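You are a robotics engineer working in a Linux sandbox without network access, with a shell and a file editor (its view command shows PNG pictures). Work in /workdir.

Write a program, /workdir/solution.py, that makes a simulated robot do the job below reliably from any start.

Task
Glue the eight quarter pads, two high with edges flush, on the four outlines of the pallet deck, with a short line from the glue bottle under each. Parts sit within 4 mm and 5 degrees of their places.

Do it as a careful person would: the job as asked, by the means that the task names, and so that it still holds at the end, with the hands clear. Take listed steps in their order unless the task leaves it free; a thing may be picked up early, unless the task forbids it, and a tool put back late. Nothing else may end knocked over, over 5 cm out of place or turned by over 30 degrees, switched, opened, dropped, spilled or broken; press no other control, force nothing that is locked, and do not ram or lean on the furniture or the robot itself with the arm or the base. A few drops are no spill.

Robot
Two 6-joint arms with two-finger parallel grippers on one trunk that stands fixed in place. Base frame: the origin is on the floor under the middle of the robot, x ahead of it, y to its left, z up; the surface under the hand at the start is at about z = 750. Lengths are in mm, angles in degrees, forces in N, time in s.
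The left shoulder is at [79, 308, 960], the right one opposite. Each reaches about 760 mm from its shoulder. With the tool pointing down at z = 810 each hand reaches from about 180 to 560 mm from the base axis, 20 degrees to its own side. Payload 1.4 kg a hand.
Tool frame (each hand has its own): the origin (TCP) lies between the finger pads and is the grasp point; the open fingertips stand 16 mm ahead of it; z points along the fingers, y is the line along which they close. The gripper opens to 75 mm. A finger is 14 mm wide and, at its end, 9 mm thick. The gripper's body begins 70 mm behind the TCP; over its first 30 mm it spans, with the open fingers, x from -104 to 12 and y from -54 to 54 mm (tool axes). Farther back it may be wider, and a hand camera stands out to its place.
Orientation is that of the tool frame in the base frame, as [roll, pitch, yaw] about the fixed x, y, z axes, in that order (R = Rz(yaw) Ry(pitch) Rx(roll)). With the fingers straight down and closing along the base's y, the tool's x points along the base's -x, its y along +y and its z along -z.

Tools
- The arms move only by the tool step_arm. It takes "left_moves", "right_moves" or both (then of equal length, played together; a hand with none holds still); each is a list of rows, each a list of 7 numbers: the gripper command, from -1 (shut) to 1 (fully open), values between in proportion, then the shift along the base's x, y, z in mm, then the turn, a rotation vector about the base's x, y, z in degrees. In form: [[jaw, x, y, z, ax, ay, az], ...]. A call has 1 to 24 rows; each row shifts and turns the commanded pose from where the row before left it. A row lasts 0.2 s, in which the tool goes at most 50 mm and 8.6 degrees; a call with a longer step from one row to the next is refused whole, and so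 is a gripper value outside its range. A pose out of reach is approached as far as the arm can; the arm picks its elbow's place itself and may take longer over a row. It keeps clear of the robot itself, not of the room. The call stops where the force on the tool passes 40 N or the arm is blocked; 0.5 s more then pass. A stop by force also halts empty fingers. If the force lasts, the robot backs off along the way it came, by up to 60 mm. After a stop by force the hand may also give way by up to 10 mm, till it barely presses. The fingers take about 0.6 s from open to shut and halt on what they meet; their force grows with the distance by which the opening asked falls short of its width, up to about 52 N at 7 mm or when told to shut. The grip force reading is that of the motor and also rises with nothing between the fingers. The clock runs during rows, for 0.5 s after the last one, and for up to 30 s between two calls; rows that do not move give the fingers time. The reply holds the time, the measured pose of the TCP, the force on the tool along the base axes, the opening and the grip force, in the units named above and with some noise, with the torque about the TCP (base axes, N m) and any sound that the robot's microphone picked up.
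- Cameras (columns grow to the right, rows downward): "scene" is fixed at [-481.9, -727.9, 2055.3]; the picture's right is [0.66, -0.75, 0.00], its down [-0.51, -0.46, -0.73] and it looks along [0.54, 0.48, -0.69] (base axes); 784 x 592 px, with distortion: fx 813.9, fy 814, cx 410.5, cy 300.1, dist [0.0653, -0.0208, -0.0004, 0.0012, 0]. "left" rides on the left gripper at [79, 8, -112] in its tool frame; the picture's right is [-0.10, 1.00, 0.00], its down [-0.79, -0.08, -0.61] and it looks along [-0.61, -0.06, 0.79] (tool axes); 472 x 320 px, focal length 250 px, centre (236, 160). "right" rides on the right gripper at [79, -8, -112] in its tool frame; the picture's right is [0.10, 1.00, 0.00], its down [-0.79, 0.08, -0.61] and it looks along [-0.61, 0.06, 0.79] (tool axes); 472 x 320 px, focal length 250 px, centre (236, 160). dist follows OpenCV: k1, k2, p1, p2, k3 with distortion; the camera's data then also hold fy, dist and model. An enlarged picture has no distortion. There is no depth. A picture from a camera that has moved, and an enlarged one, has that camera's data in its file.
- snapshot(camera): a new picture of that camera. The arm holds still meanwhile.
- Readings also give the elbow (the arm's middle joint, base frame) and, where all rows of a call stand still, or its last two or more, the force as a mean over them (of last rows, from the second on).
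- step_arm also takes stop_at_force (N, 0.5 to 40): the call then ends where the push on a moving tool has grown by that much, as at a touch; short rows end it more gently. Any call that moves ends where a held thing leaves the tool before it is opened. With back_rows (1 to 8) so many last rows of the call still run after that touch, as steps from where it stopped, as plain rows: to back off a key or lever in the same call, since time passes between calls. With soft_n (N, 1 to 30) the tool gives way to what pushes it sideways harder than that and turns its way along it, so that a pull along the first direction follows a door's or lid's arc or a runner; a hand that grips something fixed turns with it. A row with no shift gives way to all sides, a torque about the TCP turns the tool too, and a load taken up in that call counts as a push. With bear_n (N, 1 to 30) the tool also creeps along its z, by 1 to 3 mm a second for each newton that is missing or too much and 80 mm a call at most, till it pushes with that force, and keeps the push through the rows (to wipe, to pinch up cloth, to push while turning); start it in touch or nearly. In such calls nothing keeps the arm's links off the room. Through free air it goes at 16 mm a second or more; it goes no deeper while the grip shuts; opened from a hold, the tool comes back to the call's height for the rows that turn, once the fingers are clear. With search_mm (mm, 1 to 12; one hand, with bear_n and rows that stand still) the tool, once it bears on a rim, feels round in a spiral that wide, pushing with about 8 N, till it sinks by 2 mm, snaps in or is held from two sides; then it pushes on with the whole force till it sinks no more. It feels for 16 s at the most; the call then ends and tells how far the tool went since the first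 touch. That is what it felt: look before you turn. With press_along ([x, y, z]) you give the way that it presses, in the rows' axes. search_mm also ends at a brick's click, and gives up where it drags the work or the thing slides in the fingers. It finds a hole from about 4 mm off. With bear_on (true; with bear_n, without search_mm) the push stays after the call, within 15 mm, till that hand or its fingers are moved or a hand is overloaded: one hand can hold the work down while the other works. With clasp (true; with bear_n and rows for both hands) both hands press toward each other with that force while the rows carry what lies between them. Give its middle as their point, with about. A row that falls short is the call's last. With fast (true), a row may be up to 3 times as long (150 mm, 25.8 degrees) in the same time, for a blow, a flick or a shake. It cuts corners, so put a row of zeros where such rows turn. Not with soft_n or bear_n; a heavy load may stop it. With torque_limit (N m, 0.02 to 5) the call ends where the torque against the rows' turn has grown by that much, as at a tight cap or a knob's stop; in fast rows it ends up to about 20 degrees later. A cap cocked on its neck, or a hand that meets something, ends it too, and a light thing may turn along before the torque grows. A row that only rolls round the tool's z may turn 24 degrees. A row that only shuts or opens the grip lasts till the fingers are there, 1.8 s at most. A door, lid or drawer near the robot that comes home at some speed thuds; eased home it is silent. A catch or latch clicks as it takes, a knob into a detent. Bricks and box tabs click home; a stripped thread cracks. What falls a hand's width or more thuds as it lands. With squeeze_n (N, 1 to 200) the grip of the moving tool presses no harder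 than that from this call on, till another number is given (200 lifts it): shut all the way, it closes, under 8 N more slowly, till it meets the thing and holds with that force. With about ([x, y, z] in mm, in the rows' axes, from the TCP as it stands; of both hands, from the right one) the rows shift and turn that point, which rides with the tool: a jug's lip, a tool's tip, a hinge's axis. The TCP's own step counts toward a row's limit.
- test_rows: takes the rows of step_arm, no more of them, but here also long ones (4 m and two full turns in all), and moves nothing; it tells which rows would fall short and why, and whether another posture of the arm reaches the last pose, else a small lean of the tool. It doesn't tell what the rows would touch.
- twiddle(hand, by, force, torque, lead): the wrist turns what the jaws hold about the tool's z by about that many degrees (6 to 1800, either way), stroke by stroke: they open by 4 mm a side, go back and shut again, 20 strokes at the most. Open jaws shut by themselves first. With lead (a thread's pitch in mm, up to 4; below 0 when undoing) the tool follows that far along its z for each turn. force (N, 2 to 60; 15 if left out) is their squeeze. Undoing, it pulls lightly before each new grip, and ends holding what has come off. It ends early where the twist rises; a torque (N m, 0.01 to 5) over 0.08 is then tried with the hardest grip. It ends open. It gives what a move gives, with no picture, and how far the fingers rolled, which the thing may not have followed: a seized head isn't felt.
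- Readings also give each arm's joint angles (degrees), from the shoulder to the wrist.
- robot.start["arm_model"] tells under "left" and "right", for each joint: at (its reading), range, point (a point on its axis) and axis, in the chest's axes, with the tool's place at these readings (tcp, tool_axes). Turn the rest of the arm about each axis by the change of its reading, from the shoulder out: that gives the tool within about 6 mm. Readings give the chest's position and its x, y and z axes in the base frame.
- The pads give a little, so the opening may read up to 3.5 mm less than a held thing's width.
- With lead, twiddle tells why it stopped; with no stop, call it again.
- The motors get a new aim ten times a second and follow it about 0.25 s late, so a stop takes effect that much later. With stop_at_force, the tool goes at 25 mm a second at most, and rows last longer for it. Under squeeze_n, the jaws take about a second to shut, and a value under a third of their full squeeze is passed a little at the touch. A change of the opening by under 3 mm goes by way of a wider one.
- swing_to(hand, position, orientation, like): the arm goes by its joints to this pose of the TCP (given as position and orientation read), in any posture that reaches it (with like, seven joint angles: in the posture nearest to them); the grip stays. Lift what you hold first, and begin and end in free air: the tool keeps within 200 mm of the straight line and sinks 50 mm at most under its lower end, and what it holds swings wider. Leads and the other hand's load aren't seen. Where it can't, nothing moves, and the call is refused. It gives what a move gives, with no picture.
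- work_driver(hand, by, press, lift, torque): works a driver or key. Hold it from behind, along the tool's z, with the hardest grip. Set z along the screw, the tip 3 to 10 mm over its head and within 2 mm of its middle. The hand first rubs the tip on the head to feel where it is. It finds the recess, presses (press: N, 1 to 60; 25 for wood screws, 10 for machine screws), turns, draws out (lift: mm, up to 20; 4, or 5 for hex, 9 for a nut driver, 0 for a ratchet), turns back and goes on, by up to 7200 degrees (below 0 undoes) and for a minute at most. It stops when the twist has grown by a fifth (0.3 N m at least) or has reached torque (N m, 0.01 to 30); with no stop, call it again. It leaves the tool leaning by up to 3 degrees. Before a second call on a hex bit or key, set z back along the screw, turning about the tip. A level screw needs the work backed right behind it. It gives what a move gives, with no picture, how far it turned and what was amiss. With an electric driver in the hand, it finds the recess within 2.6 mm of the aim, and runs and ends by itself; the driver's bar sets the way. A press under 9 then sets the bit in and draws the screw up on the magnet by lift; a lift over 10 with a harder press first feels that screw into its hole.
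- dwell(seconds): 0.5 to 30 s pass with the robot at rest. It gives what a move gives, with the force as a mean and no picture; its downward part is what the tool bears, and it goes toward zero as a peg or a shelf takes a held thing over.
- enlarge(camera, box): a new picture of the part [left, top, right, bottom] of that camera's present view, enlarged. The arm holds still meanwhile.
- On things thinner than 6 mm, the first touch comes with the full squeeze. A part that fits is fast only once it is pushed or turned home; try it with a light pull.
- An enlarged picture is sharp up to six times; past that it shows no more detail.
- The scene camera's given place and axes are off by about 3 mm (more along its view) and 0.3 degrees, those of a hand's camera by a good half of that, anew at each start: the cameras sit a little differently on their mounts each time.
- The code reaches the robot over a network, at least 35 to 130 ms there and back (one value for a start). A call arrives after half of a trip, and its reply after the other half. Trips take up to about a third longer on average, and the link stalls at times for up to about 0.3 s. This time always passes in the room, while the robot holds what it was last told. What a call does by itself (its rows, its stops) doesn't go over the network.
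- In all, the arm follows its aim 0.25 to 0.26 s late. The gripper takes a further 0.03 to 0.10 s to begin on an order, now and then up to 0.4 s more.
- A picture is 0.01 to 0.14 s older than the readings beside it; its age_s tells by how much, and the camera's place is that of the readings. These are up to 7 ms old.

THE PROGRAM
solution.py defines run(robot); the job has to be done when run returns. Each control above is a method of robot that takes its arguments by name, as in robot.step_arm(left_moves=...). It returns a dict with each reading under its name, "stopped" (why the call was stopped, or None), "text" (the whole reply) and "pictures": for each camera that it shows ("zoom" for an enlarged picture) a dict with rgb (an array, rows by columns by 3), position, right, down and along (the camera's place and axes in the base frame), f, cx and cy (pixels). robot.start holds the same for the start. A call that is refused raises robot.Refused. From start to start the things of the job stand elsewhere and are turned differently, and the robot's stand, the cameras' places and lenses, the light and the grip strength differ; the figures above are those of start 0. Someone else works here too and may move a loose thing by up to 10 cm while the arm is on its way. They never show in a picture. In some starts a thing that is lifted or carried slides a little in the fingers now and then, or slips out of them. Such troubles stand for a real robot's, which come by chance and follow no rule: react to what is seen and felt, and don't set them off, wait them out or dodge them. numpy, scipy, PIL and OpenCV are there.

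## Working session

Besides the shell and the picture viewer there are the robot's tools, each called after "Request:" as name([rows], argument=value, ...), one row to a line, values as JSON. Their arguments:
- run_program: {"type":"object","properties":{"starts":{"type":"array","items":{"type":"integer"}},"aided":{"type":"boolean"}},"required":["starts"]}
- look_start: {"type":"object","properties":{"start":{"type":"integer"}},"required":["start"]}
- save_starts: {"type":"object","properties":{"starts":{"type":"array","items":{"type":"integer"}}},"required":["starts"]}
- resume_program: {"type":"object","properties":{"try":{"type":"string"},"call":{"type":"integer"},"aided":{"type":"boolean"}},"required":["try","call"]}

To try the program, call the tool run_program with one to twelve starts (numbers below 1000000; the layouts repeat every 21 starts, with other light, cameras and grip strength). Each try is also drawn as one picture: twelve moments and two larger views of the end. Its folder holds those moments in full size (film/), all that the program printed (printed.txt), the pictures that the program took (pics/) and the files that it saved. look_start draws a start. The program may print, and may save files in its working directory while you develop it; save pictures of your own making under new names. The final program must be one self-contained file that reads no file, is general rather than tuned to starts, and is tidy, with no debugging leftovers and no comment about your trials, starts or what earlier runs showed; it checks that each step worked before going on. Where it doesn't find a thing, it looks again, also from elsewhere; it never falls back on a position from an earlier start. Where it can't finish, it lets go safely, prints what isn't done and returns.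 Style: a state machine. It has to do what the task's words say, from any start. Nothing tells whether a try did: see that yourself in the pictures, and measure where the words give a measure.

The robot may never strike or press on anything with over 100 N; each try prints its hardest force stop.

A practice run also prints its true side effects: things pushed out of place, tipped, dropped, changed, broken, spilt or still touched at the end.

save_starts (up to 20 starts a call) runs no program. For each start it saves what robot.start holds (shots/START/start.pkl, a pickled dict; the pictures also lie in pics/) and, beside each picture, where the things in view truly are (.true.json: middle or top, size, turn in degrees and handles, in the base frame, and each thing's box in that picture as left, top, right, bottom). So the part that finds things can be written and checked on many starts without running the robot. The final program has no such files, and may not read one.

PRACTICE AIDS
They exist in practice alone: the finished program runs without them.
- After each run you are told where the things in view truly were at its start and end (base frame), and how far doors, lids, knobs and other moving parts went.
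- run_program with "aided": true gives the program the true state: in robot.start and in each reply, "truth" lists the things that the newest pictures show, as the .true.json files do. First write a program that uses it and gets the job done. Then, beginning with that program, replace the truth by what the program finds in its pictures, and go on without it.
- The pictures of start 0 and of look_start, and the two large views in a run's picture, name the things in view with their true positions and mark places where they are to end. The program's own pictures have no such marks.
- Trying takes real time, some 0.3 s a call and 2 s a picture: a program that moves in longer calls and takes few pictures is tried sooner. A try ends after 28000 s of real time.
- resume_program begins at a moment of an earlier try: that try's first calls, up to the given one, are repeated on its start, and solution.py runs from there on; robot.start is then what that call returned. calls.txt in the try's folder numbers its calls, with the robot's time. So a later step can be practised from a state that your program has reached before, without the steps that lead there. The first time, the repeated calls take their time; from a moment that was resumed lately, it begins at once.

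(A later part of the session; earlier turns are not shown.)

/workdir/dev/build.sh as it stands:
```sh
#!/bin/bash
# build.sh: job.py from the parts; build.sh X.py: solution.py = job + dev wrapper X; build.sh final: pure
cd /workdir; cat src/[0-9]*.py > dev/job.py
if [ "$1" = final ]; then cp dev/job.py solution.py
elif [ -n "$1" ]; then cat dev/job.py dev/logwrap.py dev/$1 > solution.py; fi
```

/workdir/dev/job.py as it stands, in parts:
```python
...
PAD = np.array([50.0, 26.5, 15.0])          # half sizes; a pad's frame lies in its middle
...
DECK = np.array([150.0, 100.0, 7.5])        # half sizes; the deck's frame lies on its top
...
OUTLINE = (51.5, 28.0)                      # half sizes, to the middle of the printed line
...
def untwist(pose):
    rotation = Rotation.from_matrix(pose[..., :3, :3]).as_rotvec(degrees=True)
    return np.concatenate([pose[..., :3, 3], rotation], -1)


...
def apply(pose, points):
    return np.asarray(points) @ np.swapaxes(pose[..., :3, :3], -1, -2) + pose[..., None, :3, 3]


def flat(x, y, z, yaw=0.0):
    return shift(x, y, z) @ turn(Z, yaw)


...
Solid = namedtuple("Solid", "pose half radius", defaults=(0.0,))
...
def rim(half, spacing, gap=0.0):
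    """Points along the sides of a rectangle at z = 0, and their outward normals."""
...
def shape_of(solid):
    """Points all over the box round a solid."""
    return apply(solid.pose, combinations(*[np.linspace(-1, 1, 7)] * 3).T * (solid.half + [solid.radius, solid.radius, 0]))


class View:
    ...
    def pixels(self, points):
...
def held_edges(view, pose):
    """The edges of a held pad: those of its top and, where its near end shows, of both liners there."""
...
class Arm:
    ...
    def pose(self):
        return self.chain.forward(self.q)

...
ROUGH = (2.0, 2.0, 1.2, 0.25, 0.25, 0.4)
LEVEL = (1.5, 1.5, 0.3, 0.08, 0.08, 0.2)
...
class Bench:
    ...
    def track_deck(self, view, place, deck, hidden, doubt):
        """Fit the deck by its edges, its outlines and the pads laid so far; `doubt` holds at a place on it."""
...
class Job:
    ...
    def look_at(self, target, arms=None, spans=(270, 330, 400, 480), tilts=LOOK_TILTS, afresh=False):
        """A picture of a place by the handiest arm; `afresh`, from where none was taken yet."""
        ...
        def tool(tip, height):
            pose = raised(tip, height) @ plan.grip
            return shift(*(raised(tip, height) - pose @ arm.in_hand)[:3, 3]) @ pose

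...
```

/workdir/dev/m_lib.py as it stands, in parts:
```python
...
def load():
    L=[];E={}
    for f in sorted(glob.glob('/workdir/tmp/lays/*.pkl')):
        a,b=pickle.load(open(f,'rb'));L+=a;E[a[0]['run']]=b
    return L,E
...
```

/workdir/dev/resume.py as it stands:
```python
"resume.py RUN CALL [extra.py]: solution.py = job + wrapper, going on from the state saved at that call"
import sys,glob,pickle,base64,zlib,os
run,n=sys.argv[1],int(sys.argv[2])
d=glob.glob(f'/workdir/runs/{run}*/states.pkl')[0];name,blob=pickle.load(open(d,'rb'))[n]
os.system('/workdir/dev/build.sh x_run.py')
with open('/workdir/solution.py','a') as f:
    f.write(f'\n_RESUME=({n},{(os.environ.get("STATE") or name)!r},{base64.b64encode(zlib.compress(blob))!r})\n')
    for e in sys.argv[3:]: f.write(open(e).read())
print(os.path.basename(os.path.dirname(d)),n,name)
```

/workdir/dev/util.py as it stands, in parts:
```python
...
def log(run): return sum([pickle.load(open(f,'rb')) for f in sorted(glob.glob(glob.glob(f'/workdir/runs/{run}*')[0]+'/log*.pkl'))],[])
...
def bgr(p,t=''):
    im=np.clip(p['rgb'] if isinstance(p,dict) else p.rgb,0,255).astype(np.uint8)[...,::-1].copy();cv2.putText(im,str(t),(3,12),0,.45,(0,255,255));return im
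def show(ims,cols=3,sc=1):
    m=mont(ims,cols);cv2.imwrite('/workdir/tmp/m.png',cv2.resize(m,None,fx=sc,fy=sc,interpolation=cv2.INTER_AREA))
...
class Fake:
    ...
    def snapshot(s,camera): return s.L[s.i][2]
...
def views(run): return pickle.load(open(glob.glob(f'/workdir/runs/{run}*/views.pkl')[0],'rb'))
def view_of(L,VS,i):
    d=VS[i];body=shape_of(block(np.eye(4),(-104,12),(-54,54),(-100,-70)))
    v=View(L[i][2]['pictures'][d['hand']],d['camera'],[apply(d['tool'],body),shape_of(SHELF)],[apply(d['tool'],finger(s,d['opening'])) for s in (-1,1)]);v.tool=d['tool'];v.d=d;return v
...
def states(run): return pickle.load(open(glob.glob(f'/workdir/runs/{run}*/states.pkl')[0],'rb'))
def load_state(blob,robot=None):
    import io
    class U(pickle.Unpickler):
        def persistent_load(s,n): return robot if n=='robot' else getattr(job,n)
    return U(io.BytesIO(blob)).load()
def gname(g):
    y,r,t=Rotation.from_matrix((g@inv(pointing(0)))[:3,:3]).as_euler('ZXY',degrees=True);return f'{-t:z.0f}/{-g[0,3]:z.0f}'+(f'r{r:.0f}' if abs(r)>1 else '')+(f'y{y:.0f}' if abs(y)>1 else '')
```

Request:
run_program(starts=[64,65,66,67,68,69,71,73,74,75,76,77])

```text
start 64: the program ran to its end; ended at 777 s after 419 calls; force stops 0; side effects: none; picture: runs/037_start64/film.png
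truly, at the start (base frame, mm): quarter pad middle [310.0, -164.0, 765.0], turned -19.0 degrees; quarter pad middle [299.0, 409.0, 765.0], turned -85.0 degrees; quarter pad middle [423.0, -177.0, 765.0], turned -88.0 degrees; quarter pad middle [377.0, 374.0, 765.0], turned -86.0 degrees; quarter pad middle [534.0, -126.0, 765.0], turned -118.0 degrees; quarter pad middle [619.0, 269.0, 765.0], turned -87.0 degrees; quarter pad middle [637.0, -94.0, 765.0], turned 86.0 degrees; quarter pad middle [497.0, 416.0, 765.0], turned 115.0 degrees; short wall middle [314.0, 655.0, 808.0], turned -90.0 degrees; short wall middle [347.0, 655.0, 808.0], turned -90.0 degrees; white divider middle [380.0, 655.0, 800.0], turned -90.0 degrees; long wall middle [413.0, 655.0, 808.0], turned -90.0 degrees; long wall middle [446.0, 655.0, 808.0], turned -90.0 degrees; corner post middle [545.0, 590.0, 821.0], turned 180.0 degrees; corner protector middle [445.0, -452.0, 830.0], turned 10.0 degrees; pallet deck middle [415.0, 120.0, 765.0], turned -90.0 degrees
truly, at the end (base frame, mm): quarter pad middle [355.0, 33.0, 788.0], turned 90.0 degrees; quarter pad middle [478.0, 209.0, 818.0], turned -90.0 degrees; quarter pad middle [355.0, 32.0, 819.0], turned -89.0 degrees; quarter pad middle [355.0, 208.0, 789.0], turned 90.0 degrees; quarter pad middle [478.0, 32.0, 789.0], turned -90.0 degrees; quarter pad middle [354.0, 209.0, 819.0], turned 90.0 degrees; quarter pad middle [478.0, 32.0, 819.0], turned 90.0 degrees; quarter pad middle [478.0, 209.0, 788.0], turned 90.0 degrees; corner protector middle [445.0, -452.0, 830.0], turned 10.0 degrees; white divider middle [380.0, 655.0, 800.0], turned -90.0 degrees; long wall middle [413.0, 655.0, 808.0], turned -90.0 degrees;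 long wall middle [446.0, 655.0, 808.0], turned -90.0 degrees; skew-cut single-ply offcut middle [572.0, -642.0, 925.0], turned 51.0 degrees; corner post middle [545.0, 590.0, 821.0], turned 180.0 degrees
All eight pads are glued on.
cpu 50 time 776

start 65: the program ran to its end; ended at 708 s after 400 calls; force stops 0; side effects: none; picture: runs/037_start65/film.png
truly, at the start (base frame, mm): quarter pad middle [310.0, -187.0, 765.0], turned 136.0 degrees; quarter pad middle [307.0, 505.0, 765.0], turned 40.0 degrees; quarter pad middle [423.0, -108.0, 765.0], turned -85.0 degrees; quarter pad middle [425.0, 451.0, 765.0], turned -105.0 degrees; quarter pad middle [502.0, -101.0, 765.0], turned -88.0 degrees; quarter pad middle [607.0, 195.0, 765.0], turned -67.0 degrees; quarter pad middle [614.0, -50.0, 765.0], turned -172.0 degrees; quarter pad middle [601.0, 424.0, 765.0], turned 33.0 degrees; corner protector middle [445.0, -402.0, 830.0], turned 10.0 degrees; short wall middle [314.0, 705.0, 808.0], turned -90.0 degrees; short wall middle [347.0, 705.0, 808.0], turned -90.0 degrees; white divider middle [380.0, 705.0, 800.0], turned -90.0 degrees; long wall middle [413.0, 705.0, 808.0], turned -90.0 degrees; long wall middle [446.0, 705.0, 808.0], turned -90.0 degrees; pallet deck middle [415.0, 170.0, 765.0], turned -90.0 degrees; corner post middle [545.0, 640.0, 821.0], turned 180.0 degrees
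truly, at the end (base frame, mm): quarter pad middle [353.0, 83.0, 819.0], turned -90.0 degrees; quarter pad middle [355.0, 259.0, 819.0], turned -90.0 degrees; quarter pad middle [477.0, 259.0, 788.0], turned -90.0 degrees; quarter pad middle [355.0, 259.0, 788.0], turned 90.0 degrees; quarter pad middle [355.0, 83.0, 788.0], turned -91.0 degrees; quarter pad middle [479.0, 258.0, 820.0], turned -90.0 degrees; quarter pad middle [476.0, 82.0, 788.0], turned -90.0 degrees; quarter pad middle [477.0, 82.0, 819.0], turned -90.0 degrees; short wall middle [314.0, 705.0, 808.0], turned -90.0 degrees; corner protector middle [445.0, -402.0, 830.0], turned 10.0 degrees; short wall middle [347.0, 705.0, 808.0], turned -90.0 degrees; white divider middle [380.0, 705.0, 800.0], turned -90.0 degrees; long wall middle [413.0, 705.0, 808.0], turned -90.0 degrees; long wall middle [446.0, 705.0, 808.0], turned -90.0 degrees; skew-cut single-ply offcut middle [572.0, -592.0, 925.0], turned 51.0 degrees; corner post middle [545.0, 640.0, 821.0], turned 180.0 degrees
All eight pads are glued on.
cpu 45 time 708

start 66: the program ran to its end; ended at 945 s after 514 calls; force stops 0; side effects: none; picture: runs/037_start66/film.png
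truly, at the start (base frame, mm): quarter pad middle [351.0, -212.0, 765.0], turned -87.0 degrees; quarter pad middle [382.0, 452.0, 765.0], turned 118.0 degrees; quarter pad middle [442.0, -180.0, 765.0], turned 107.0 degrees; quarter pad middle [662.0, 191.0, 765.0], turned 65.0 degrees; quarter pad middle [541.0, -122.0, 765.0], turned -88.0 degrees; quarter pad middle [507.0, 480.0, 765.0], turned 81.0 degrees; quarter pad middle [704.0, -144.0, 765.0], turned 78.0 degrees; quarter pad middle [667.0, 486.0, 765.0], turned 31.0 degrees; short wall middle [364.0, 655.0, 808.0], turned -90.0 degrees; short wall middle [397.0, 655.0, 808.0], turned -90.0 degrees; white divider middle [430.0, 655.0, 800.0], turned -90.0 degrees; corner protector middle [495.0, -452.0, 830.0], turned 10.0 degrees; long wall middle [463.0, 655.0, 808.0], turned -90.0 degrees; long wall middle [496.0, 655.0, 808.0], turned -90.0 degrees; corner post middle [595.0, 590.0, 821.0], turned 180.0 degrees; pallet deck middle [465.0, 120.0, 765.0], turned -90.0 degrees
truly, at the end (base frame, mm): quarter pad middle [528.0, 32.0, 788.0], turned -90.0 degrees; quarter pad middle [404.0, 209.0, 788.0], turned 90.0 degrees; quarter pad middle [405.0, 32.0, 788.0], turned 90.0 degrees; quarter pad middle [405.0, 208.0, 819.0], turned -90.0 degrees; quarter pad middle [405.0, 32.0, 819.0], turned -90.0 degrees; quarter pad middle [528.0, 32.0, 818.0], turned -90.0 degrees; quarter pad middle [528.0, 207.0, 819.0], turned -90.0 degrees; quarter pad middle [528.0, 208.0, 788.0], turned -90.0 degrees; short wall middle [364.0, 655.0, 808.0], turned -90.0 degrees; short wall middle [397.0, 655.0, 808.0], turned -90.0 degrees; corner protector middle [495.0, -452.0, 830.0], turned 10.0 degrees; white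 divider middle [430.0, 655.0, 800.0], turned -90.0 degrees; long wall middle [463.0, 655.0, 808.0], turned -90.0 degrees; long wall middle [496.0, 655.0, 808.0], turned -90.0 degrees
All eight pads are glued on.
cpu 73 time 945

start 67: the program ran to its end; ended at 781 s after 433 calls; force stops 0; side effects: none; picture: runs/037_start67/film.png
truly, at the start (base frame, mm): quarter pad middle [646.0, 306.0, 765.0], turned 137.0 degrees; quarter pad middle [23.0, 619.0, 765.0], turned -43.0 degrees; quarter pad middle [547.0, 155.0, 765.0], turned -82.0 degrees; quarter pad middle [88.0, 496.0, 765.0], turned -90.0 degrees; quarter pad middle [434.0, 128.0, 765.0], turned -52.0 degrees; quarter pad middle [215.0, 758.0, 765.0], turned 5.0 degrees; quarter pad middle [640.0, 438.0, 765.0], turned -29.0 degrees; quarter pad middle [478.0, 603.0, 765.0], turned 97.0 degrees; pallet deck middle [315.0, 414.0, 765.0], turned -45.0 degrees; corner post middle [74.0, 837.0, 821.0], turned -135.0 degrees; foam-tipped glue bottle middle [506.0, 477.0, 839.0], turned -45.0 degrees; long wall middle [-65.0, 791.0, 808.0], turned -45.0 degrees; short wall middle [-112.0, 744.0, 808.0], turned -45.0 degrees; long wall middle [-42.0, 814.0, 808.0], turned -45.0 degrees; white divider middle [-88.0, 767.0, 800.0], turned -45.0 degrees; short wall middle [-135.0, 721.0, 808.0], turned -45.0 degrees
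truly, at the end (base frame, mm): quarter pad middle [421.0, 395.0, 819.0], turned 135.0 degrees; quarter pad middle [421.0, 396.0, 788.0], turned 135.0 degrees; quarter pad middle [295.0, 521.0, 788.0], turned -45.0 degrees; quarter pad middle [211.0, 434.0, 788.0], turned 135.0 degrees; quarter pad middle [334.0, 310.0, 789.0], turned -45.0 degrees; quarter pad middle [296.0, 522.0, 818.0], turned 135.0 degrees; quarter pad middle [334.0, 309.0, 819.0], turned -45.0 degrees; quarter pad middle [210.0, 434.0, 818.0], turned 135.0 degrees; pallet deck middle [315.0, 415.0, 765.0], turned -45.0 degrees; foam-tipped glue bottle middle [503.0, 477.0, 839.0], turned -43.0 degrees; corner post middle [74.0, 837.0, 821.0], turned -135.0 degrees; long wall middle [-65.0, 791.0, 808.0], turned -45.0 degrees; long wall middle [-42.0, 814.0, 808.0], turned -45.0 degrees; short wall middle [-112.0, 744.0, 808.0], turned -45.0 degrees; white divider middle [-88.0, 767.0, 800.0], turned -45.0 degrees; short wall middle [-135.0, 721.0, 808.0], turned -45.0 degrees
All eight pads are glued on.
cpu 54 time 781

start 68: the program ran to its end; ended at 736 s after 423 calls; force stops 0; side effects: none; picture: runs/037_start68/film.png
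truly, at the start (base frame, mm): quarter pad middle [326.0, -95.0, 765.0], turned -95.0 degrees; quarter pad middle [301.0, 478.0, 765.0], turned -55.0 degrees; quarter pad middle [405.0, -49.0, 765.0], turned -92.0 degrees; quarter pad middle [405.0, 458.0, 765.0], turned -96.0 degrees; quarter pad middle [500.0, -33.0, 765.0], turned -114.0 degrees; quarter pad middle [492.0, 491.0, 765.0], turned -79.0 degrees; quarter pad middle [687.0, 4.0, 765.0], turned 171.0 degrees; quarter pad middle [616.0, 464.0, 765.0], turned -96.0 degrees; pallet deck middle [415.0, 220.0, 765.0], turned -90.0 degrees; corner protector middle [445.0, -352.0, 830.0], turned 10.0 degrees; foam-tipped glue bottle middle [595.0, 130.0, 839.0], turned -90.0 degrees
truly, at the end (base frame, mm): quarter pad middle [475.0, 308.0, 818.0], turned 90.0 degrees; quarter pad middle [353.0, 307.0, 788.0], turned -90.0 degrees; quarter pad middle [476.0, 130.0, 789.0], turned -90.0 degrees; quarter pad middle [353.0, 308.0, 819.0], turned -90.0 degrees; quarter pad middle [352.0, 129.0, 789.0], turned -90.0 degrees; quarter pad middle [477.0, 308.0, 788.0], turned -90.0 degrees; quarter pad middle [477.0, 130.0, 820.0], turned 90.0 degrees; quarter pad middle [353.0, 130.0, 819.0], turned 90.0 degrees; corner protector middle [445.0, -352.0, 830.0], turned 10.0 degrees; white divider middle [380.0, 755.0, 800.0], turned -90.0 degrees; long wall middle [413.0, 755.0, 808.0], turned -90.0 degrees; long wall middle [446.0, 755.0, 808.0], turned -90.0 degrees; skew-cut single-ply offcut middle [572.0, -542.0, 925.0], turned 51.0 degrees
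All eight pads are glued on.
cpu 56 time 736

start 69: the program ran to its end; ended at 805 s after 455 calls; force stops 0; side effects: none; picture: runs/037_start69/film.png
truly, at the start (base frame, mm): quarter pad middle [283.0, -62.0, 765.0], turned -94.0 degrees; quarter pad middle [312.0, 444.0, 765.0], turned -119.0 degrees; quarter pad middle [438.0, -122.0, 765.0], turned -61.0 degrees; quarter pad middle [414.0, 444.0, 765.0], turned -90.0 degrees; quarter pad middle [649.0, -170.0, 765.0], turned 66.0 degrees; quarter pad middle [498.0, 528.0, 765.0], turned -80.0 degrees; quarter pad middle [686.0, -8.0, 765.0], turned -103.0 degrees; quarter pad middle [599.0, 462.0, 765.0], turned -89.0 degrees; short wall middle [314.0, 705.0, 808.0], turned -90.0 degrees; short wall middle [347.0, 705.0, 808.0], turned -90.0 degrees; white divider middle [380.0, 705.0, 800.0], turned -90.0 degrees; long wall middle [413.0, 705.0, 808.0], turned -90.0 degrees; corner protector middle [445.0, -402.0, 830.0], turned 10.0 degrees; long wall middle [446.0, 705.0, 808.0], turned -90.0 degrees; corner post middle [545.0, 640.0, 821.0], turned 180.0 degrees; pallet deck middle [415.0, 170.0, 765.0], turned -90.0 degrees
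truly, at the end (base frame, mm): quarter pad middle [478.0, 83.0, 788.0], turned -90.0 degrees; quarter pad middle [354.0, 260.0, 788.0], turned 90.0 degrees; quarter pad middle [354.0, 83.0, 788.0], turned 90.0 degrees; quarter pad middle [354.0, 259.0, 818.0], turned 90.0 degrees; quarter pad middle [478.0, 83.0, 819.0], turned 90.0 degrees; quarter pad middle [477.0, 260.0, 788.0], turned 90.0 degrees; quarter pad middle [355.0, 82.0, 818.0], turned -90.0 degrees; quarter pad middle [478.0, 260.0, 818.0], turned -90.0 degrees; short wall middle [314.0, 705.0, 808.0], turned -90.0 degrees; corner protector middle [445.0, -402.0, 830.0], turned 10.0 degrees; short wall middle [347.0, 705.0, 808.0], turned -90.0 degrees; white divider middle [380.0, 705.0, 800.0], turned -90.0 degrees; long wall middle [413.0, 705.0, 808.0], turned -90.0 degrees; long wall middle [446.0, 705.0, 808.0], turned -90.0 degrees; skew-cut single-ply offcut middle [572.0, -592.0, 925.0], turned 51.0 degrees; corner post middle [545.0, 640.0, 821.0], turned 180.0 degrees
All eight pads are glued on.
cpu 54 time 805

start 71: the program ran to its end; ended at 1003 s after 558 calls; force stops 0; side effects: none; picture: runs/037_start71/film.png
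truly, at the start (base frame, mm): quarter pad middle [360.0, -286.0, 765.0], turned 21.0 degrees; quarter pad middle [357.0, 260.0, 765.0], turned 56.0 degrees; quarter pad middle [465.0, -266.0, 765.0], turned -85.0 degrees; quarter pad middle [493.0, 265.0, 765.0], turned -118.0 degrees; quarter pad middle [561.0, -244.0, 765.0], turned -70.0 degrees; quarter pad middle [620.0, 282.0, 765.0], turned -137.0 degrees; quarter pad middle [676.0, -210.0, 765.0], turned 131.0 degrees; quarter pad middle [651.0, 114.0, 765.0], turned -14.0 degrees; short wall middle [364.0, 555.0, 808.0], turned -90.0 degrees; short wall middle [397.0, 555.0, 808.0], turned -90.0 degrees; white divider middle [430.0, 555.0, 800.0], turned -90.0 degrees; long wall middle [463.0, 555.0, 808.0], turned -90.0 degrees; long wall middle [496.0, 555.0, 808.0], turned -90.0 degrees; corner post middle [595.0, 490.0, 821.0], turned 180.0 degrees; corner post middle [595.0, 550.0, 821.0], turned 90.0 degrees; corner protector middle [495.0, -552.0, 830.0], turned 10.0 degrees
truly, at the end (base frame, mm): quarter pad middle [402.0, -70.0, 788.0], turned 90.0 degrees; quarter pad middle [404.0, 107.0, 789.0], turned -90.0 degrees; quarter pad middle [402.0, -70.0, 818.0], turned 90.0 degrees; quarter pad middle [403.0, 106.0, 820.0], turned 90.0 degrees; quarter pad middle [525.0, -69.0, 788.0], turned 90.0 degrees; quarter pad middle [523.0, 103.0, 788.0], turned 90.0 degrees; quarter pad middle [525.0, -69.0, 819.0], turned -90.0 degrees; quarter pad middle [523.0, 105.0, 819.0], turned -89.0 degrees; short wall middle [364.0, 555.0, 808.0], turned -90.0 degrees; short wall middle [397.0, 555.0, 808.0], turned -90.0 degrees; white divider middle [430.0, 555.0, 800.0], turned -90.0 degrees; corner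 protector middle [495.0, -552.0, 830.0], turned 10.0 degrees; long wall middle [463.0, 555.0, 808.0], turned -90.0 degrees; long wall middle [496.0, 555.0, 808.0], turned -90.0 degrees
take_bottle: the bottle doesn't sit right in the fingers
All eight pads are glued on.
cpu 67 time 1003

start 73: the program ran to its end; ended at 877 s after 504 calls; force stops 0; side effects: none; picture: runs/037_start73/film.png
truly, at the start (base frame, mm): quarter pad middle [394.0, -283.0, 765.0], turned -179.0 degrees; quarter pad middle [382.0, 416.0, 765.0], turned 89.0 degrees; quarter pad middle [482.0, -171.0, 765.0], turned -178.0 degrees; quarter pad middle [475.0, 370.0, 765.0], turned -101.0 degrees; quarter pad middle [552.0, -271.0, 765.0], turned 1.0 degrees; quarter pad middle [656.0, 320.0, 765.0], turned -102.0 degrees; quarter pad middle [648.0, -140.0, 765.0], turned 175.0 degrees; quarter pad middle [673.0, 116.0, 765.0], turned -145.0 degrees; short wall middle [364.0, 605.0, 808.0], turned -90.0 degrees; short wall middle [397.0, 605.0, 808.0], turned -90.0 degrees; white divider middle [430.0, 605.0, 800.0], turned -90.0 degrees; long wall middle [463.0, 605.0, 808.0], turned -90.0 degrees; long wall middle [496.0, 605.0, 808.0], turned -90.0 degrees; corner protector middle [495.0, -502.0, 830.0], turned 10.0 degrees; corner post middle [595.0, 540.0, 821.0], turned 180.0 degrees; corner post middle [595.0, 600.0, 821.0], turned 90.0 degrees
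truly, at the end (base frame, mm): quarter pad middle [405.0, -17.0, 789.0], turned -90.0 degrees; quarter pad middle [528.0, 158.0, 788.0], turned -90.0 degrees; quarter pad middle [405.0, -17.0, 819.0], turned -90.0 degrees; quarter pad middle [405.0, 158.0, 819.0], turned 90.0 degrees; quarter pad middle [405.0, 159.0, 788.0], turned 90.0 degrees; quarter pad middle [529.0, -19.0, 818.0], turned 90.0 degrees; quarter pad middle [528.0, -17.0, 788.0], turned -90.0 degrees; quarter pad middle [529.0, 159.0, 819.0], turned -89.0 degrees; short wall middle [364.0, 605.0, 808.0], turned -90.0 degrees; short wall middle [397.0, 605.0, 808.0], turned -90.0 degrees; white divider middle [430.0, 605.0, 800.0], turned -90.0 degrees; long wall middle [463.0, 605.0, 808.0], turned -90.0 degrees; corner protector middle [495.0, -502.0, 830.0], turned 10.0 degrees; long wall middle [496.0, 605.0, 808.0], turned -90.0 degrees
All eight pads are glued on.
cpu 84 time 877

start 74: the program ran to its end; ended at 838 s after 458 calls; force stops 0; side effects: none; picture: runs/037_start74/film.png
truly, at the start (base frame, mm): quarter pad middle [319.0, -272.0, 765.0], turned -99.0 degrees; quarter pad middle [329.0, 371.0, 765.0], turned 99.0 degrees; quarter pad middle [422.0, -178.0, 765.0], turned -89.0 degrees; quarter pad middle [420.0, 310.0, 765.0], turned -84.0 degrees; quarter pad middle [524.0, -165.0, 765.0], turned -93.0 degrees; quarter pad middle [603.0, 236.0, 765.0], turned -66.0 degrees; quarter pad middle [687.0, -168.0, 765.0], turned -95.0 degrees; quarter pad middle [572.0, 372.0, 765.0], turned -59.0 degrees; short wall middle [314.0, 605.0, 808.0], turned -90.0 degrees; short wall middle [347.0, 605.0, 808.0], turned -90.0 degrees; white divider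 middle [380.0, 605.0, 800.0], turned -90.0 degrees; long wall middle [413.0, 605.0, 808.0], turned -90.0 degrees; long wall middle [446.0, 605.0, 808.0], turned -90.0 degrees; corner post middle [545.0, 540.0, 821.0], turned 180.0 degrees; corner protector middle [445.0, -502.0, 830.0], turned 10.0 degrees; corner post middle [545.0, 600.0, 821.0], turned 90.0 degrees
truly, at the end (base frame, mm): quarter pad middle [353.0, -16.0, 819.0], turned -90.0 degrees; quarter pad middle [477.0, 158.0, 789.0], turned -90.0 degrees; quarter pad middle [352.0, -18.0, 789.0], turned -90.0 degrees; quarter pad middle [353.0, 158.0, 789.0], turned 90.0 degrees; quarter pad middle [475.0, -18.0, 789.0], turned -90.0 degrees; quarter pad middle [476.0, 158.0, 819.0], turned -90.0 degrees; quarter pad middle [476.0, -18.0, 819.0], turned -90.0 degrees; quarter pad middle [353.0, 157.0, 820.0], turned 90.0 degrees; short wall middle [314.0, 605.0, 808.0], turned -90.0 degrees; short wall middle [347.0, 605.0, 808.0], turned -90.0 degrees; white divider middle [380.0, 605.0, 800.0], turned -90.0 degrees; corner protector middle [445.0, -502.0, 830.0], turned 10.0 degrees; long wall middle [413.0, 605.0, 808.0], turned -90.0 degrees; long wall middle [446.0, 605.0, 808.0], turned -90.0 degrees; corner post middle [545.0, 540.0, 821.0], turned 180.0 degrees; corner post middle [545.0, 600.0, 821.0], turned 90.0 degrees
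All eight pads are glued on.
cpu 53 time 838

start 75: the program ran to its end; ended at 1020 s after 556 calls; force stops 0; side effects: none; picture: runs/037_start75/film.png
truly, at the start (base frame, mm): quarter pad middle [402.0, -309.0, 765.0], turned 160.0 degrees; quarter pad middle [433.0, 403.0, 765.0], turned -75.0 degrees; quarter pad middle [389.0, -188.0, 765.0], turned 88.0 degrees; quarter pad middle [548.0, 300.0, 765.0], turned -40.0 degrees; quarter pad middle [577.0, -231.0, 765.0], turned -134.0 degrees; quarter pad middle [668.0, 345.0, 765.0], turned 107.0 degrees; quarter pad middle [759.0, -145.0, 765.0], turned -148.0 degrees; quarter pad middle [666.0, 95.0, 765.0], turned -73.0 degrees; short wall middle [364.0, 605.0, 808.0], turned -90.0 degrees; short wall middle [397.0, 605.0, 808.0], turned -90.0 degrees; white divider middle [430.0, 605.0, 800.0], turned -90.0 degrees; long wall middle [463.0, 605.0, 808.0], turned -90.0 degrees; long wall middle [496.0, 605.0, 808.0], turned -90.0 degrees; corner post middle [595.0, 540.0, 821.0], turned 180.0 degrees; corner protector middle [495.0, -502.0, 830.0], turned 10.0 degrees; corner post middle [595.0, 600.0, 821.0], turned 90.0 degrees
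truly, at the end (base frame, mm): quarter pad middle [404.0, -17.0, 819.0], turned -90.0 degrees; quarter pad middle [404.0, 158.0, 788.0], turned -90.0 degrees; quarter pad middle [404.0, -19.0, 789.0], turned 90.0 degrees; quarter pad middle [528.0, 157.0, 789.0], turned -90.0 degrees; quarter pad middle [527.0, -18.0, 788.0], turned -90.0 degrees; quarter pad middle [405.0, 158.0, 819.0], turned -90.0 degrees; quarter pad middle [527.0, -18.0, 819.0], turned -90.0 degrees; quarter pad middle [527.0, 156.0, 819.0], turned 90.0 degrees; short wall middle [364.0, 605.0, 808.0], turned -90.0 degrees; short wall middle [397.0, 605.0, 808.0], turned -90.0 degrees; white divider middle [430.0, 605.0, 800.0], turned -90.0 degrees; corner protector middle [495.0, -502.0, 830.0], turned 10.0 degrees; long wall middle [463.0, 605.0, 808.0], turned -90.0 degrees; long wall middle [496.0, 605.0, 808.0], turned -90.0 degrees
All eight pads are glued on.
cpu 73 time 1020

start 76: the program ran to its end; ended at 841 s after 474 calls; force stops 0; side effects: none; picture: runs/037_start76/film.png
truly, at the start (base frame, mm): quarter pad middle [389.0, -256.0, 765.0], turned 164.0 degrees; quarter pad middle [323.0, 408.0, 765.0], turned 98.0 degrees; quarter pad middle [364.0, -111.0, 765.0], turned 63.0 degrees; quarter pad middle [411.0, 394.0, 765.0], turned -92.0 degrees; quarter pad middle [604.0, -227.0, 765.0], turned 29.0 degrees; quarter pad middle [493.0, 389.0, 765.0], turned -84.0 degrees; quarter pad middle [609.0, -66.0, 765.0], turned -87.0 degrees; quarter pad middle [508.0, 489.0, 765.0], turned 1.0 degrees; corner protector middle [445.0, -452.0, 830.0], turned 10.0 degrees; short wall middle [314.0, 655.0, 808.0], turned -90.0 degrees; short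 wall middle [347.0, 655.0, 808.0], turned -90.0 degrees; white divider middle [380.0, 655.0, 800.0], turned -90.0 degrees; long wall middle [413.0, 655.0, 808.0], turned -90.0 degrees; long wall middle [446.0, 655.0, 808.0], turned -90.0 degrees; corner post middle [545.0, 590.0, 821.0], turned 180.0 degrees; corner post middle [545.0, 650.0, 821.0], turned 90.0 degrees
truly, at the end (base frame, mm): quarter pad middle [354.0, 33.0, 820.0], turned -90.0 degrees; quarter pad middle [478.0, 209.0, 789.0], turned -90.0 degrees; quarter pad middle [355.0, 32.0, 789.0], turned 90.0 degrees; quarter pad middle [354.0, 208.0, 788.0], turned 90.0 degrees; quarter pad middle [476.0, 33.0, 788.0], turned 90.0 degrees; quarter pad middle [355.0, 208.0, 819.0], turned 90.0 degrees; quarter pad middle [477.0, 33.0, 818.0], turned -90.0 degrees; quarter pad middle [479.0, 209.0, 820.0], turned 90.0 degrees; short wall middle [314.0, 655.0, 808.0], turned -90.0 degrees; short wall middle [347.0, 655.0, 808.0], turned -90.0 degrees; corner protector middle [445.0, -452.0, 830.0], turned 10.0 degrees; white divider middle [380.0, 655.0, 800.0], turned -90.0 degrees; long wall middle [413.0, 655.0, 808.0], turned -90.0 degrees; long wall middle [446.0, 655.0, 808.0], turned -90.0 degrees; skew-cut single-ply offcut middle [572.0, -642.0, 925.0], turned 51.0 degrees; corner post middle [545.0, 590.0, 821.0], turned 180.0 degrees
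All eight pads are glued on.
cpu 50 time 841

start 77: the program ran to its end; ended at 789 s after 425 calls; force stops 0; side effects: none; picture: runs/037_start77/film.png
truly, at the start (base frame, mm): quarter pad middle [323.0, -153.0, 765.0], turned -108.0 degrees; quarter pad middle [331.0, 416.0, 765.0], turned 67.0 degrees; quarter pad middle [448.0, -265.0, 765.0], turned 111.0 degrees; quarter pad middle [352.0, 291.0, 765.0], turned -39.0 degrees; quarter pad middle [643.0, -300.0, 765.0], turned 150.0 degrees; quarter pad middle [457.0, 436.0, 765.0], turned -138.0 degrees; quarter pad middle [606.0, -184.0, 765.0], turned 36.0 degrees; quarter pad middle [637.0, 361.0, 765.0], turned -53.0 degrees; short wall middle [314.0, 605.0, 808.0], turned -90.0 degrees; short wall middle [347.0, 605.0, 808.0], turned -90.0 degrees; white divider middle [380.0, 605.0, 800.0], turned -90.0 degrees; long wall middle [413.0, 605.0, 808.0], turned -90.0 degrees; long wall middle [446.0, 605.0, 808.0], turned -90.0 degrees; corner protector middle [445.0, -502.0, 830.0], turned 10.0 degrees; corner post middle [545.0, 540.0, 821.0], turned 180.0 degrees; corner post middle [545.0, 600.0, 821.0], turned 90.0 degrees
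truly, at the end (base frame, mm): quarter pad middle [355.0, -17.0, 788.0], turned -90.0 degrees; quarter pad middle [479.0, 158.0, 819.0], turned -90.0 degrees; quarter pad middle [356.0, -16.0, 819.0], turned -90.0 degrees; quarter pad middle [355.0, 159.0, 788.0], turned -90.0 degrees; quarter pad middle [478.0, -17.0, 818.0], turned -90.0 degrees; quarter pad middle [478.0, 159.0, 789.0], turned 90.0 degrees; quarter pad middle [478.0, -17.0, 788.0], turned 90.0 degrees; quarter pad middle [355.0, 159.0, 818.0], turned -90.0 degrees; short wall middle [314.0, 605.0, 808.0], turned -90.0 degrees; short wall middle [347.0, 605.0, 808.0], turned -90.0 degrees; white divider middle [380.0, 605.0, 800.0], turned -90.0 degrees; corner protector middle [445.0, -502.0, 830.0], turned 10.0 degrees; long wall middle [413.0, 605.0, 808.0], turned -90.0 degrees; long wall middle [446.0, 605.0, 808.0], turned -90.0 degrees; corner post middle [545.0, 540.0, 821.0], turned 180.0 degrees; corner post middle [545.0, 600.0, 821.0], turned 90.0 degrees
All eight pads are glued on.
cpu 46 time 789
```

```bash
cd /workdir/dev; grep -n "laid\|!!\|SLID" ../runs/037_start71/trace.txt; awk '/== pick.*-> 0 /{c++} c==1' ../runs/037_start71/trace.txt | head -32; grep -h laid ../runs/037*/trace.txt | sed 's/.*laid . \[//; s/\]//' | awk '{print sqrt($1*$1+$2*$2)}' | sort -n | tail -8 | tr '\n' ' '; tail -2 ../runs/037_start71/calls.txt | cut -c1-100
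```

```text
28: 244.1 #114   SLID [ 0.95 -0.12 -6.65 -0.    0.25  0.05]
35: 267.3 #129 laid 0 [ 0.54  0.56 15.    0.    0.    0.27]
43: 301.1 #148   SLID [-0.18  0.2  -3.04 -0.    0.26  0.02]
50: 334.1 #173 laid 1 [ 0.48 -1.18 15.    0.    0.   -0.06]
67: 403.1 #221 laid 2 [ 0.16 -0.1  15.    0.    0.   -0.08]
90: 492.2 #273 laid 3 [ 0.76 -0.47 15.    0.    0.    0.08]
132: 750.8 #414 laid 0 [ 0.39 -0.38 45.    0.    0.    0.29]
145: 811.8 #453 laid 1 [ 0.25 -0.94 45.    0.    0.   -0.21]
159: 860.0 #481 laid 2 [ 0.2   0.85 45.    0.    0.   -0.32]
164: 877.0 #489 !! trouble the bottle doesn't sit right in the fingers
184: 954.7 #536   SLID [ -0.04  -0.09 -11.53   0.     0.17  -0.06]
191: 981.8 #555 laid 3 [ 0.57 -0.66 45.    0.    0.    0.11]
 221.3 #103 == pick left [628. 273.] t35 b-0 r0 y-0 -> 0 39
 238.1 #111 == gauge_pad left
 238.1 #112   hand [ 0.1  -1.11  0.94 -0.4  -0.17  0.57] 52.0 (75, 92)
 238.1 #112 == bring_pad left
 244.1 #114   SLID [ 0.95 -0.12 -6.65 -0.    0.25  0.05]
 244.1 #114   sight [ 6.7 -0.5  0.8 -0.2 -0.1 -0.1] 124 143 err [-6.3   2.73 44.34  1.28  0.64  0.12]
 246.3 #116   sight [ 6.7 -0.8  0.9 -0.2 -0.2 -0.3] 99 144 err [0.42 3.47 8.82 1.08 0.03 0.2 ]
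 247.6 #117 == lower_pad left
 249.7 #120   sight [ 6.6 -0.2  0.9 -0.2 -0.2 -0.3] 72 154 err [0.35 1.02 3.37 0.21 0.11 0.15]
 253.7 #124   sight [ 6.3  0.2  0.9 -0.2 -0.2 -0.3] 85 161 err [0.54 0.56 2.94 0.06 0.12 0.27]
 253.7 #124 == fix_pad left
 267.3 #129 laid 0 [ 0.54  0.56 15.    0.    0.    0.27]
 267.3 #129 == check_pad left
 267.3 #130   sight [ 3.4  2.3  3.5 -0.  -0.3  0. ] 239 281 err 
 269.4 #132   sight [ 2.6  0.1  2.  -0.1 -0.2  0.1] 351 384 err 
 269.4 #132 == pick right [ 559. -249.] t-10 b-0 r0 y-0 -> 1 19
 293.2 #144 == gauge_pad right
 293.2 #145   hand [ 0.75 -0.28 -2.02  0.08 -0.09  0.39] 52.2 (54, 72)
 293.2 #145 == bring_pad right
 301.1 #148   SLID [-0.18  0.2  -3.04 -0.    0.26  0.02]
 301.1 #148   sight [-0.2 -2.   0.  -0.  -0.   0.2] 127 127 err [ 0.23  4.52 46.21  0.68  0.15 -0.14]
 303.4 #150   sight [-0.2 -2.2  0.1 -0.  -0.   0.2] 69 69 err [-1.05  3.83  9.78  0.87  0.26  0.02]
 304.6 #151 == lower_pad right
 312.9 #160   sight [ 0.  -1.9  0.1 -0.  -0.   0.2] 72 72 err [-1.71  0.32  5.16  0.15  0.66  0.05]
 320.5 #168   sight [-0.2 -1.4  0.1 -0.  -0.   0.2] 76 76 err [ 0.48 -1.18 -1.04 -0.32  0.03 -0.06]
 320.5 #168 == fix_pad right
 334.1 #173 laid 1 [ 0.48 -1.18 15.    0.    0.   -0.06]
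 334.1 #173 == check_pad right
 334.1 #174   sight [ 0.3 -1.3  0.5 -0.1  0.   0.1] 152 176 err 
 343.4 #177   sight [ 2.9  1.6  2.6 -0.1 -0.  -0.1] 161 164 err 
 343.4 #177 == pick left [364. 256.] t-0 b-0 r0 y-0 -> 2 1
 355.9 #184 == gauge_pad left
1.38224 1.50233 1.51638 1.54052 1.69853 1.93499 1.95133 2.05 557 987.4 s step_arm
558 1003.1 s dwell
```

```bash
cd /workdir/dev; cat > e_truth.py <<'E'

def main(job):
    seen={}
    def note(r):
        for t in r.get('truth',[]):
            if 'pad' in t['name'] or 'deck' in t['name']: seen[(t['name'],*np.round(t['centre'],0))]=t
    job.state();note(_RB.snapshot(camera='scene'))
    for k in range(3):
        job.look_at(job.bench.deck,afresh=True);note(_RB.log[-1][2])
    deck=[t for t in seen.values() if 'deck' in t['name']][0];print(deck)
    D=flat(*deck['centre'],deck['yaw'])
    for t in seen.values():
        p=apply(inv(D),[t['centre']])[0]
        if 'pad' in t['name']: print(p.round(1),(p[:2]-np.sign(p[:2])*[88,61.5]).round(1),t['yaw'])
E
python - <<'E'
from util import *
print([(k,v[0]) for k,v in sorted(states('037_start71').items())][-3:])
E
python resume.py 037_start71 555 e_truth.py
```

```text
[(550, 'fix_pad'), (555, 'check_pad'), (556, 'plan')]
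037_start71 555 check_pad
```

Request:
resume_program(try="037_start71", call=555, aided=true)

```text
start 71: the program ran to its end; ended at 1004 s after 11 calls; force stops 0; side effects: none; picture: runs/038_start71/film.png
truly, at the start (base frame, mm): quarter pad middle [360.0, -286.0, 765.0], turned 21.0 degrees; quarter pad middle [357.0, 260.0, 765.0], turned 56.0 degrees; quarter pad middle [465.0, -266.0, 765.0], turned -85.0 degrees; quarter pad middle [493.0, 265.0, 765.0], turned -118.0 degrees; quarter pad middle [561.0, -244.0, 765.0], turned -70.0 degrees; quarter pad middle [620.0, 282.0, 765.0], turned -137.0 degrees; quarter pad middle [676.0, -210.0, 765.0], turned 131.0 degrees; quarter pad middle [651.0, 114.0, 765.0], turned -14.0 degrees; short wall middle [364.0, 555.0, 808.0], turned -90.0 degrees; short wall middle [397.0, 555.0, 808.0], turned -90.0 degrees; white divider middle [430.0, 555.0, 800.0], turned -90.0 degrees; long wall middle [463.0, 555.0, 808.0], turned -90.0 degrees; long wall middle [496.0, 555.0, 808.0], turned -90.0 degrees; corner post middle [595.0, 490.0, 821.0], turned 180.0 degrees; corner post middle [595.0, 550.0, 821.0], turned 90.0 degrees; corner protector middle [495.0, -552.0, 830.0], turned 10.0 degrees
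truly, at the end (base frame, mm): quarter pad middle [404.0, -69.0, 788.0], turned 90.0 degrees; quarter pad middle [404.0, 107.0, 789.0], turned -91.0 degrees; quarter pad middle [401.0, -70.0, 819.0], turned 90.0 degrees; quarter pad middle [405.0, 107.0, 819.0], turned 90.0 degrees; quarter pad middle [524.0, -69.0, 788.0], turned 90.0 degrees; quarter pad middle [520.0, 102.0, 789.0], turned 90.0 degrees; quarter pad middle [526.0, -70.0, 818.0], turned -90.0 degrees; quarter pad middle [523.0, 105.0, 820.0], turned -88.0 degrees; pallet deck middle [464.0, 19.0, 765.0], turned -90.0 degrees; corner protector middle [495.0, -552.0, 830.0], turned 10.0 degrees
{'name': 'pallet deck', 'centre': [464.0, 19.0, 765.0], 'size': [300.0, 200.0, 15.0], 'yaw': -90.0, 'tilt': 0, 'foot_top_z': [758.0, 773.0]}
[ 88. -60.  23.] [0.  1.5] 90.0
[-88. -60.  24.] [0.  1.5] -91.0
[ 89. -63.  54.] [ 1.  -1.5] 90.0
[-88. -59.  54.] [0.  2.5] 90.0
[88. 60. 23.] [ 0.  -1.5] 90.0
[-83.  56.  24.] [ 5.  -5.5] 90.0
[89. 62. 53.] [1.  0.5] -90.0
[-86.  59.  55.] [ 2.  -2.5] -88.0
cpu 2 time 1004
```

```bash
cd /workdir/dev; cat > t35.py <<'E'
from util import *
run=sys.argv[1];L=log(run);VS=views(run);S=states(run);ims=[]
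for i in map(int,sys.argv[2:]):
    v=view_of(L,VS,i);im=cv2.resize(bgr(v,i),None,fx=2,fy=2,interpolation=cv2.INTER_CUBIC)
    k=min(k for k in S if k>=i);J=load_state(S[k][1])
    def d(P,c):
        for u in v.pixels(P).reshape(-1,2): cv2.circle(im,(int((u[0]*2+.5)*16),int((u[1]*2+.5)*16)),14,c,-1,cv2.LINE_AA,4)
    ih=J.arm.in_hand if J.arm.in_hand is not None else v.d['in_hand']
    if ih is not None and v.d['holding']: d(apply(v.tool@ih,held_edges(v,v.tool@ih).points),(0,255,0))
    deck=J.landing.deck if J.landing else J.bench.deck
    for s in J.bench.spots: d(apply(deck@s.place,rim(OUTLINE,8)[0]),(255,0,0))
    d(apply(deck,rim(DECK,10)[0]),(255,0,0))
    ims.append(im[:520,100:844])
show(ims,2)
E
python t35.py 037_start71 112 114 116 124
```

```text
(no output)
```

View /workdir/tmp/m.png

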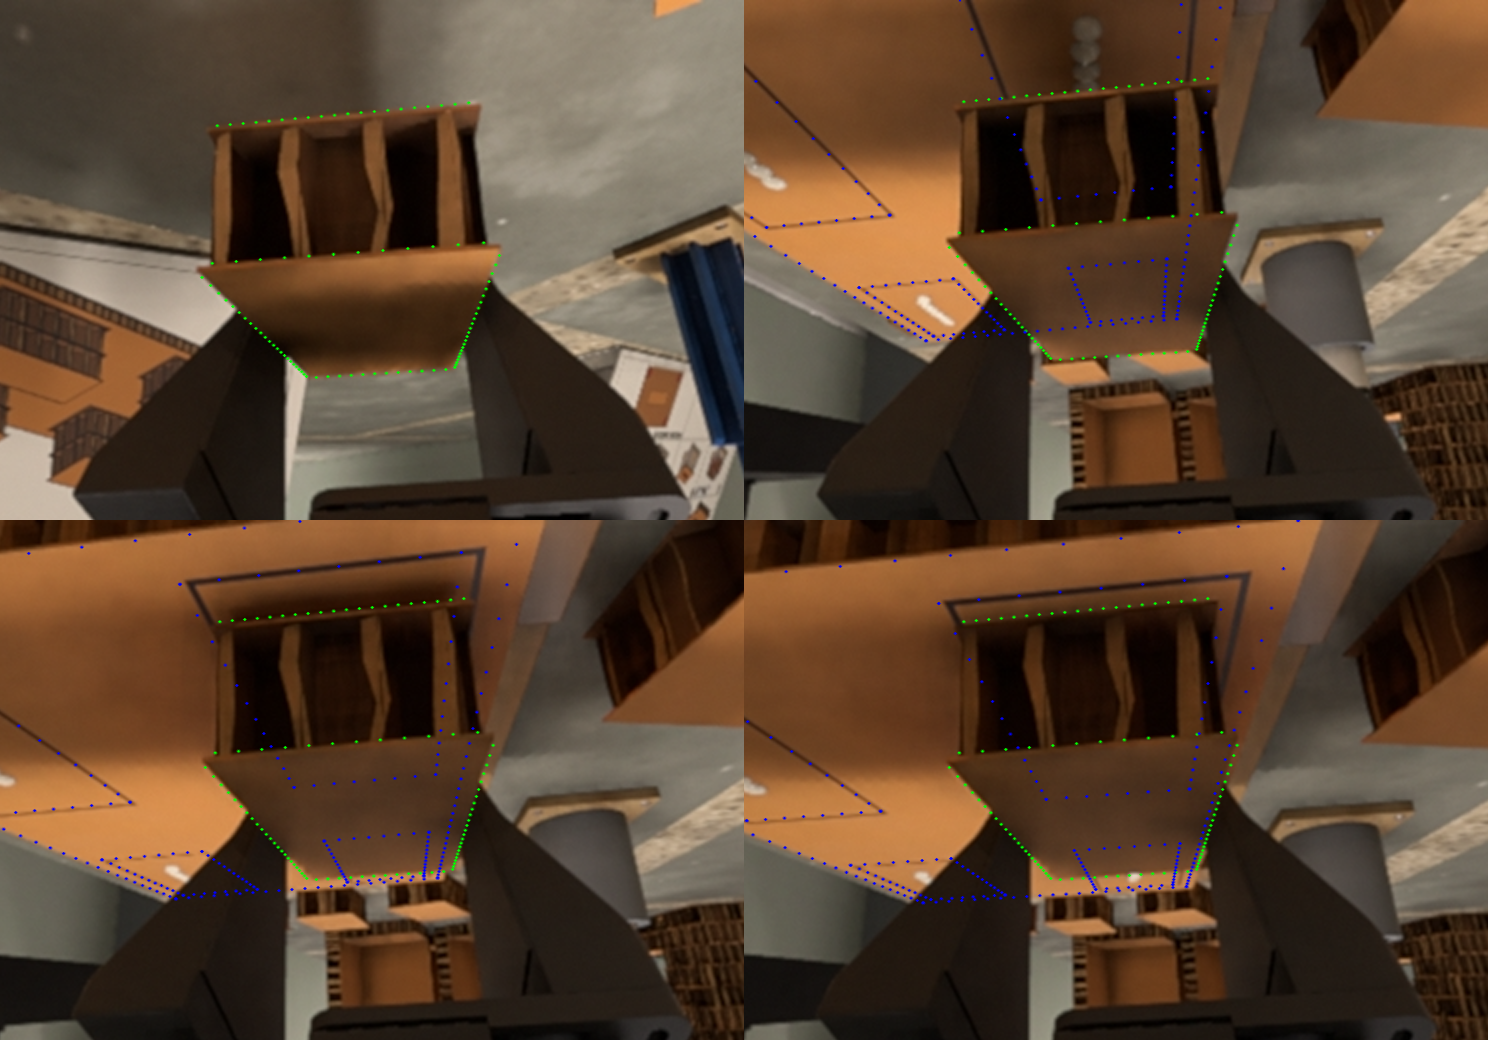

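```bash
cd /workdir/dev; cat > t36.py <<'E'
"collect the landing views"
from util import *
import os
out=[]
for d in sorted(glob.glob('../runs/031*')+glob.glob('../runs/036*')+glob.glob('../runs/037*')):
    run=os.path.basename(d);L=log(run);S=states(run);VS=views(run);keys=sorted(S)
    for n,a in enumerate(keys):
        if S[a][0]=='bring_pad':
            e=next((k for k in keys[n+1:] if S[k][0] not in ('lower_pad',)),None)
            if e is None or S[e][0]!='fix_pad': continue
            c=next(k for k in keys if k>e);c2=next(k for k in keys if k>c)
            calls=[i for i in sorted(VS) if a<i<=e];after=[i for i in sorted(VS) if c<i<=c2]
            out.append(dict(run=run,call=a,job=S[a][1],end=S[e][1],views=[(i,L[i][2]['pictures'][VS[i]['hand']],VS[i]) for i in calls],
               gauge=(a,L[a][2]['pictures'][VS[a]['hand']],VS[a]) if a in VS else None,after=[(i,L[i][2]['pictures'][VS[i]['hand']],VS[i]) for i in after]))
pickle.dump(out,open('../tmp/landings.pkl','wb'));print(len(out))
E
python t36.py; cat >> util.py <<'E'
def mkview(i,pic,d): return view_of({i:(0,0,{'pictures':{d['hand']:pic}})},{i:d},i)
E
cat > t37.py <<'E'
from util import *
R=[]
for c in pickle.load(open('../tmp/landings.pkl','rb')):
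    J=load_state(c['job']);E=load_state(c['end']);b=J.bench;spot=J.task.spot
    v=mkview(*c['views'][0]);hid=[shape_of(Solid(v.tool@E.arm.in_hand,PAD+1))]
    f=[b.track_deck(v,spot.place,b.deck,hid,d) for d in (LEVEL,ROUGH)]
    dp=untwist(inv(f[0].pose@spot.place)@f[1].pose@spot.place)
    sd=np.sqrt(np.diag(inv(f[1].information)))
    R.append((c['run'],c['call'],len(spot.pads),gname(J.task.grip),f[0].found,f[1].found,f[0].shown,dp,sd,E.landing.error))
print(np.percentile([np.abs(r[7]) for r in R],[50,90,97],axis=0),np.percentile([r[9][2] for r in R],[1,5,25,50,75,95,99]))
for r in R:
    if norm(r[7][:2])>1.2 or abs(r[9][2])>1.6: print(*r[:7],r[7].round(1),r[8][:3].round(1),'final',r[9][:3].round(1))
E
python t37.py
```

```text
184
[[0.08 0.07 0.23 0.05 0.08 0.03]
 [0.46 0.44 1.01 0.18 0.17 0.11]
 [1.36 0.76 1.47 0.26 0.24 0.22]] [-1.39 -0.74 -0.3   0.12  0.56  1.54  2.47]
031_start61 419 1 35/0 66 66 78 [-1.8  0.5  0.7 -0.1  0.2 -0.1] [1.2 0.3 0.4] final [0.  0.9 1.6]
031_start63 407 1 35/12 76 81 85 [ 1.1 -0.7  1.2 -0.1 -0.  -0. ] [1.3 0.5 0.7] final [ 0.1 -0.1  0.3]
031_start63 493 1 35/0 30 33 53 [-1.4 -0.3  1.6  0.  -0.  -0.1] [1.  0.3 0.3] final [-0.1 -1.3  0.8]
037_start65 152 0 35/12 80 126 164 [ 7.4 -3.4 -2.3  0.1 -0.4  0.5] [0.9 0.2 0.4] final [-0.3  1.   0.3]
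037_start65 374 1 10/0 82 85 93 [ 0.1 -0.1  0.2  0.  -0.  -0. ] [0.3 0.2 0.4] final [0.4 0.5 2.4]
037_start66 203 0 35/0 78 79 80 [ 0.   0.   0.3  0.1 -0.1 -0.1] [0.6 0.2 0.3] final [0.4 1.1 2.4]
037_start66 385 1 28/0 80 83 87 [-1.4  0.2  0.3  0.  -0.2  0.1] [0.6 0.3 0.4] final [0.5 0.2 0.4]
037_start68 346 1 35/24 91 89 114 [-0.2  0.   0.1  0.   0.1 -0. ] [0.4 0.2 0.3] final [0.3 1.9 1.7]
037_start69 433 1 28/0 58 66 79 [ 1.  -0.8  0.9 -0.1 -0.1 -0.1] [1.4 0.4 0.4] final [ 0.1 -0.9 -0.9]
037_start71 112 0 35/0 124 135 143 [-3.7  2.6  2.5 -0.   0.   0.1] [0.9 0.2 0.3] final [0.5 0.6 2.9]
037_start71 372 1 35/24 62 86 100 [-1.6  1.6  2.2 -0.1  0.1 -0.3] [0.6 0.2 0.3] final [ 0.1 -0.7  2.8]
037_start71 465 1 0/0 76 80 117 [ 0.   0.1 -0.1  0.3 -0.1  0.1] [0.2 0.2 0.4] final [0.1 0.9 2.2]
037_start73 385 1 0/0 89 92 104 [ 0.   0.1  0.2  0.   0.1 -0. ] [0.2 0.2 0.4] final [ 0.2 -1.5  2.4]
037_start73 415 1 35/12 49 66 73 [-1.3  0.   0.9 -0.1 -0.   0.3] [0.5 0.2 0.3] final [0.8 1.  0.6]
037_start74 151 0 10/12 175 181 180 [-0.   0.   0.  -0.   0.2 -0. ] [0.2 0.1 0.4] final [0.  0.2 2. ]
```

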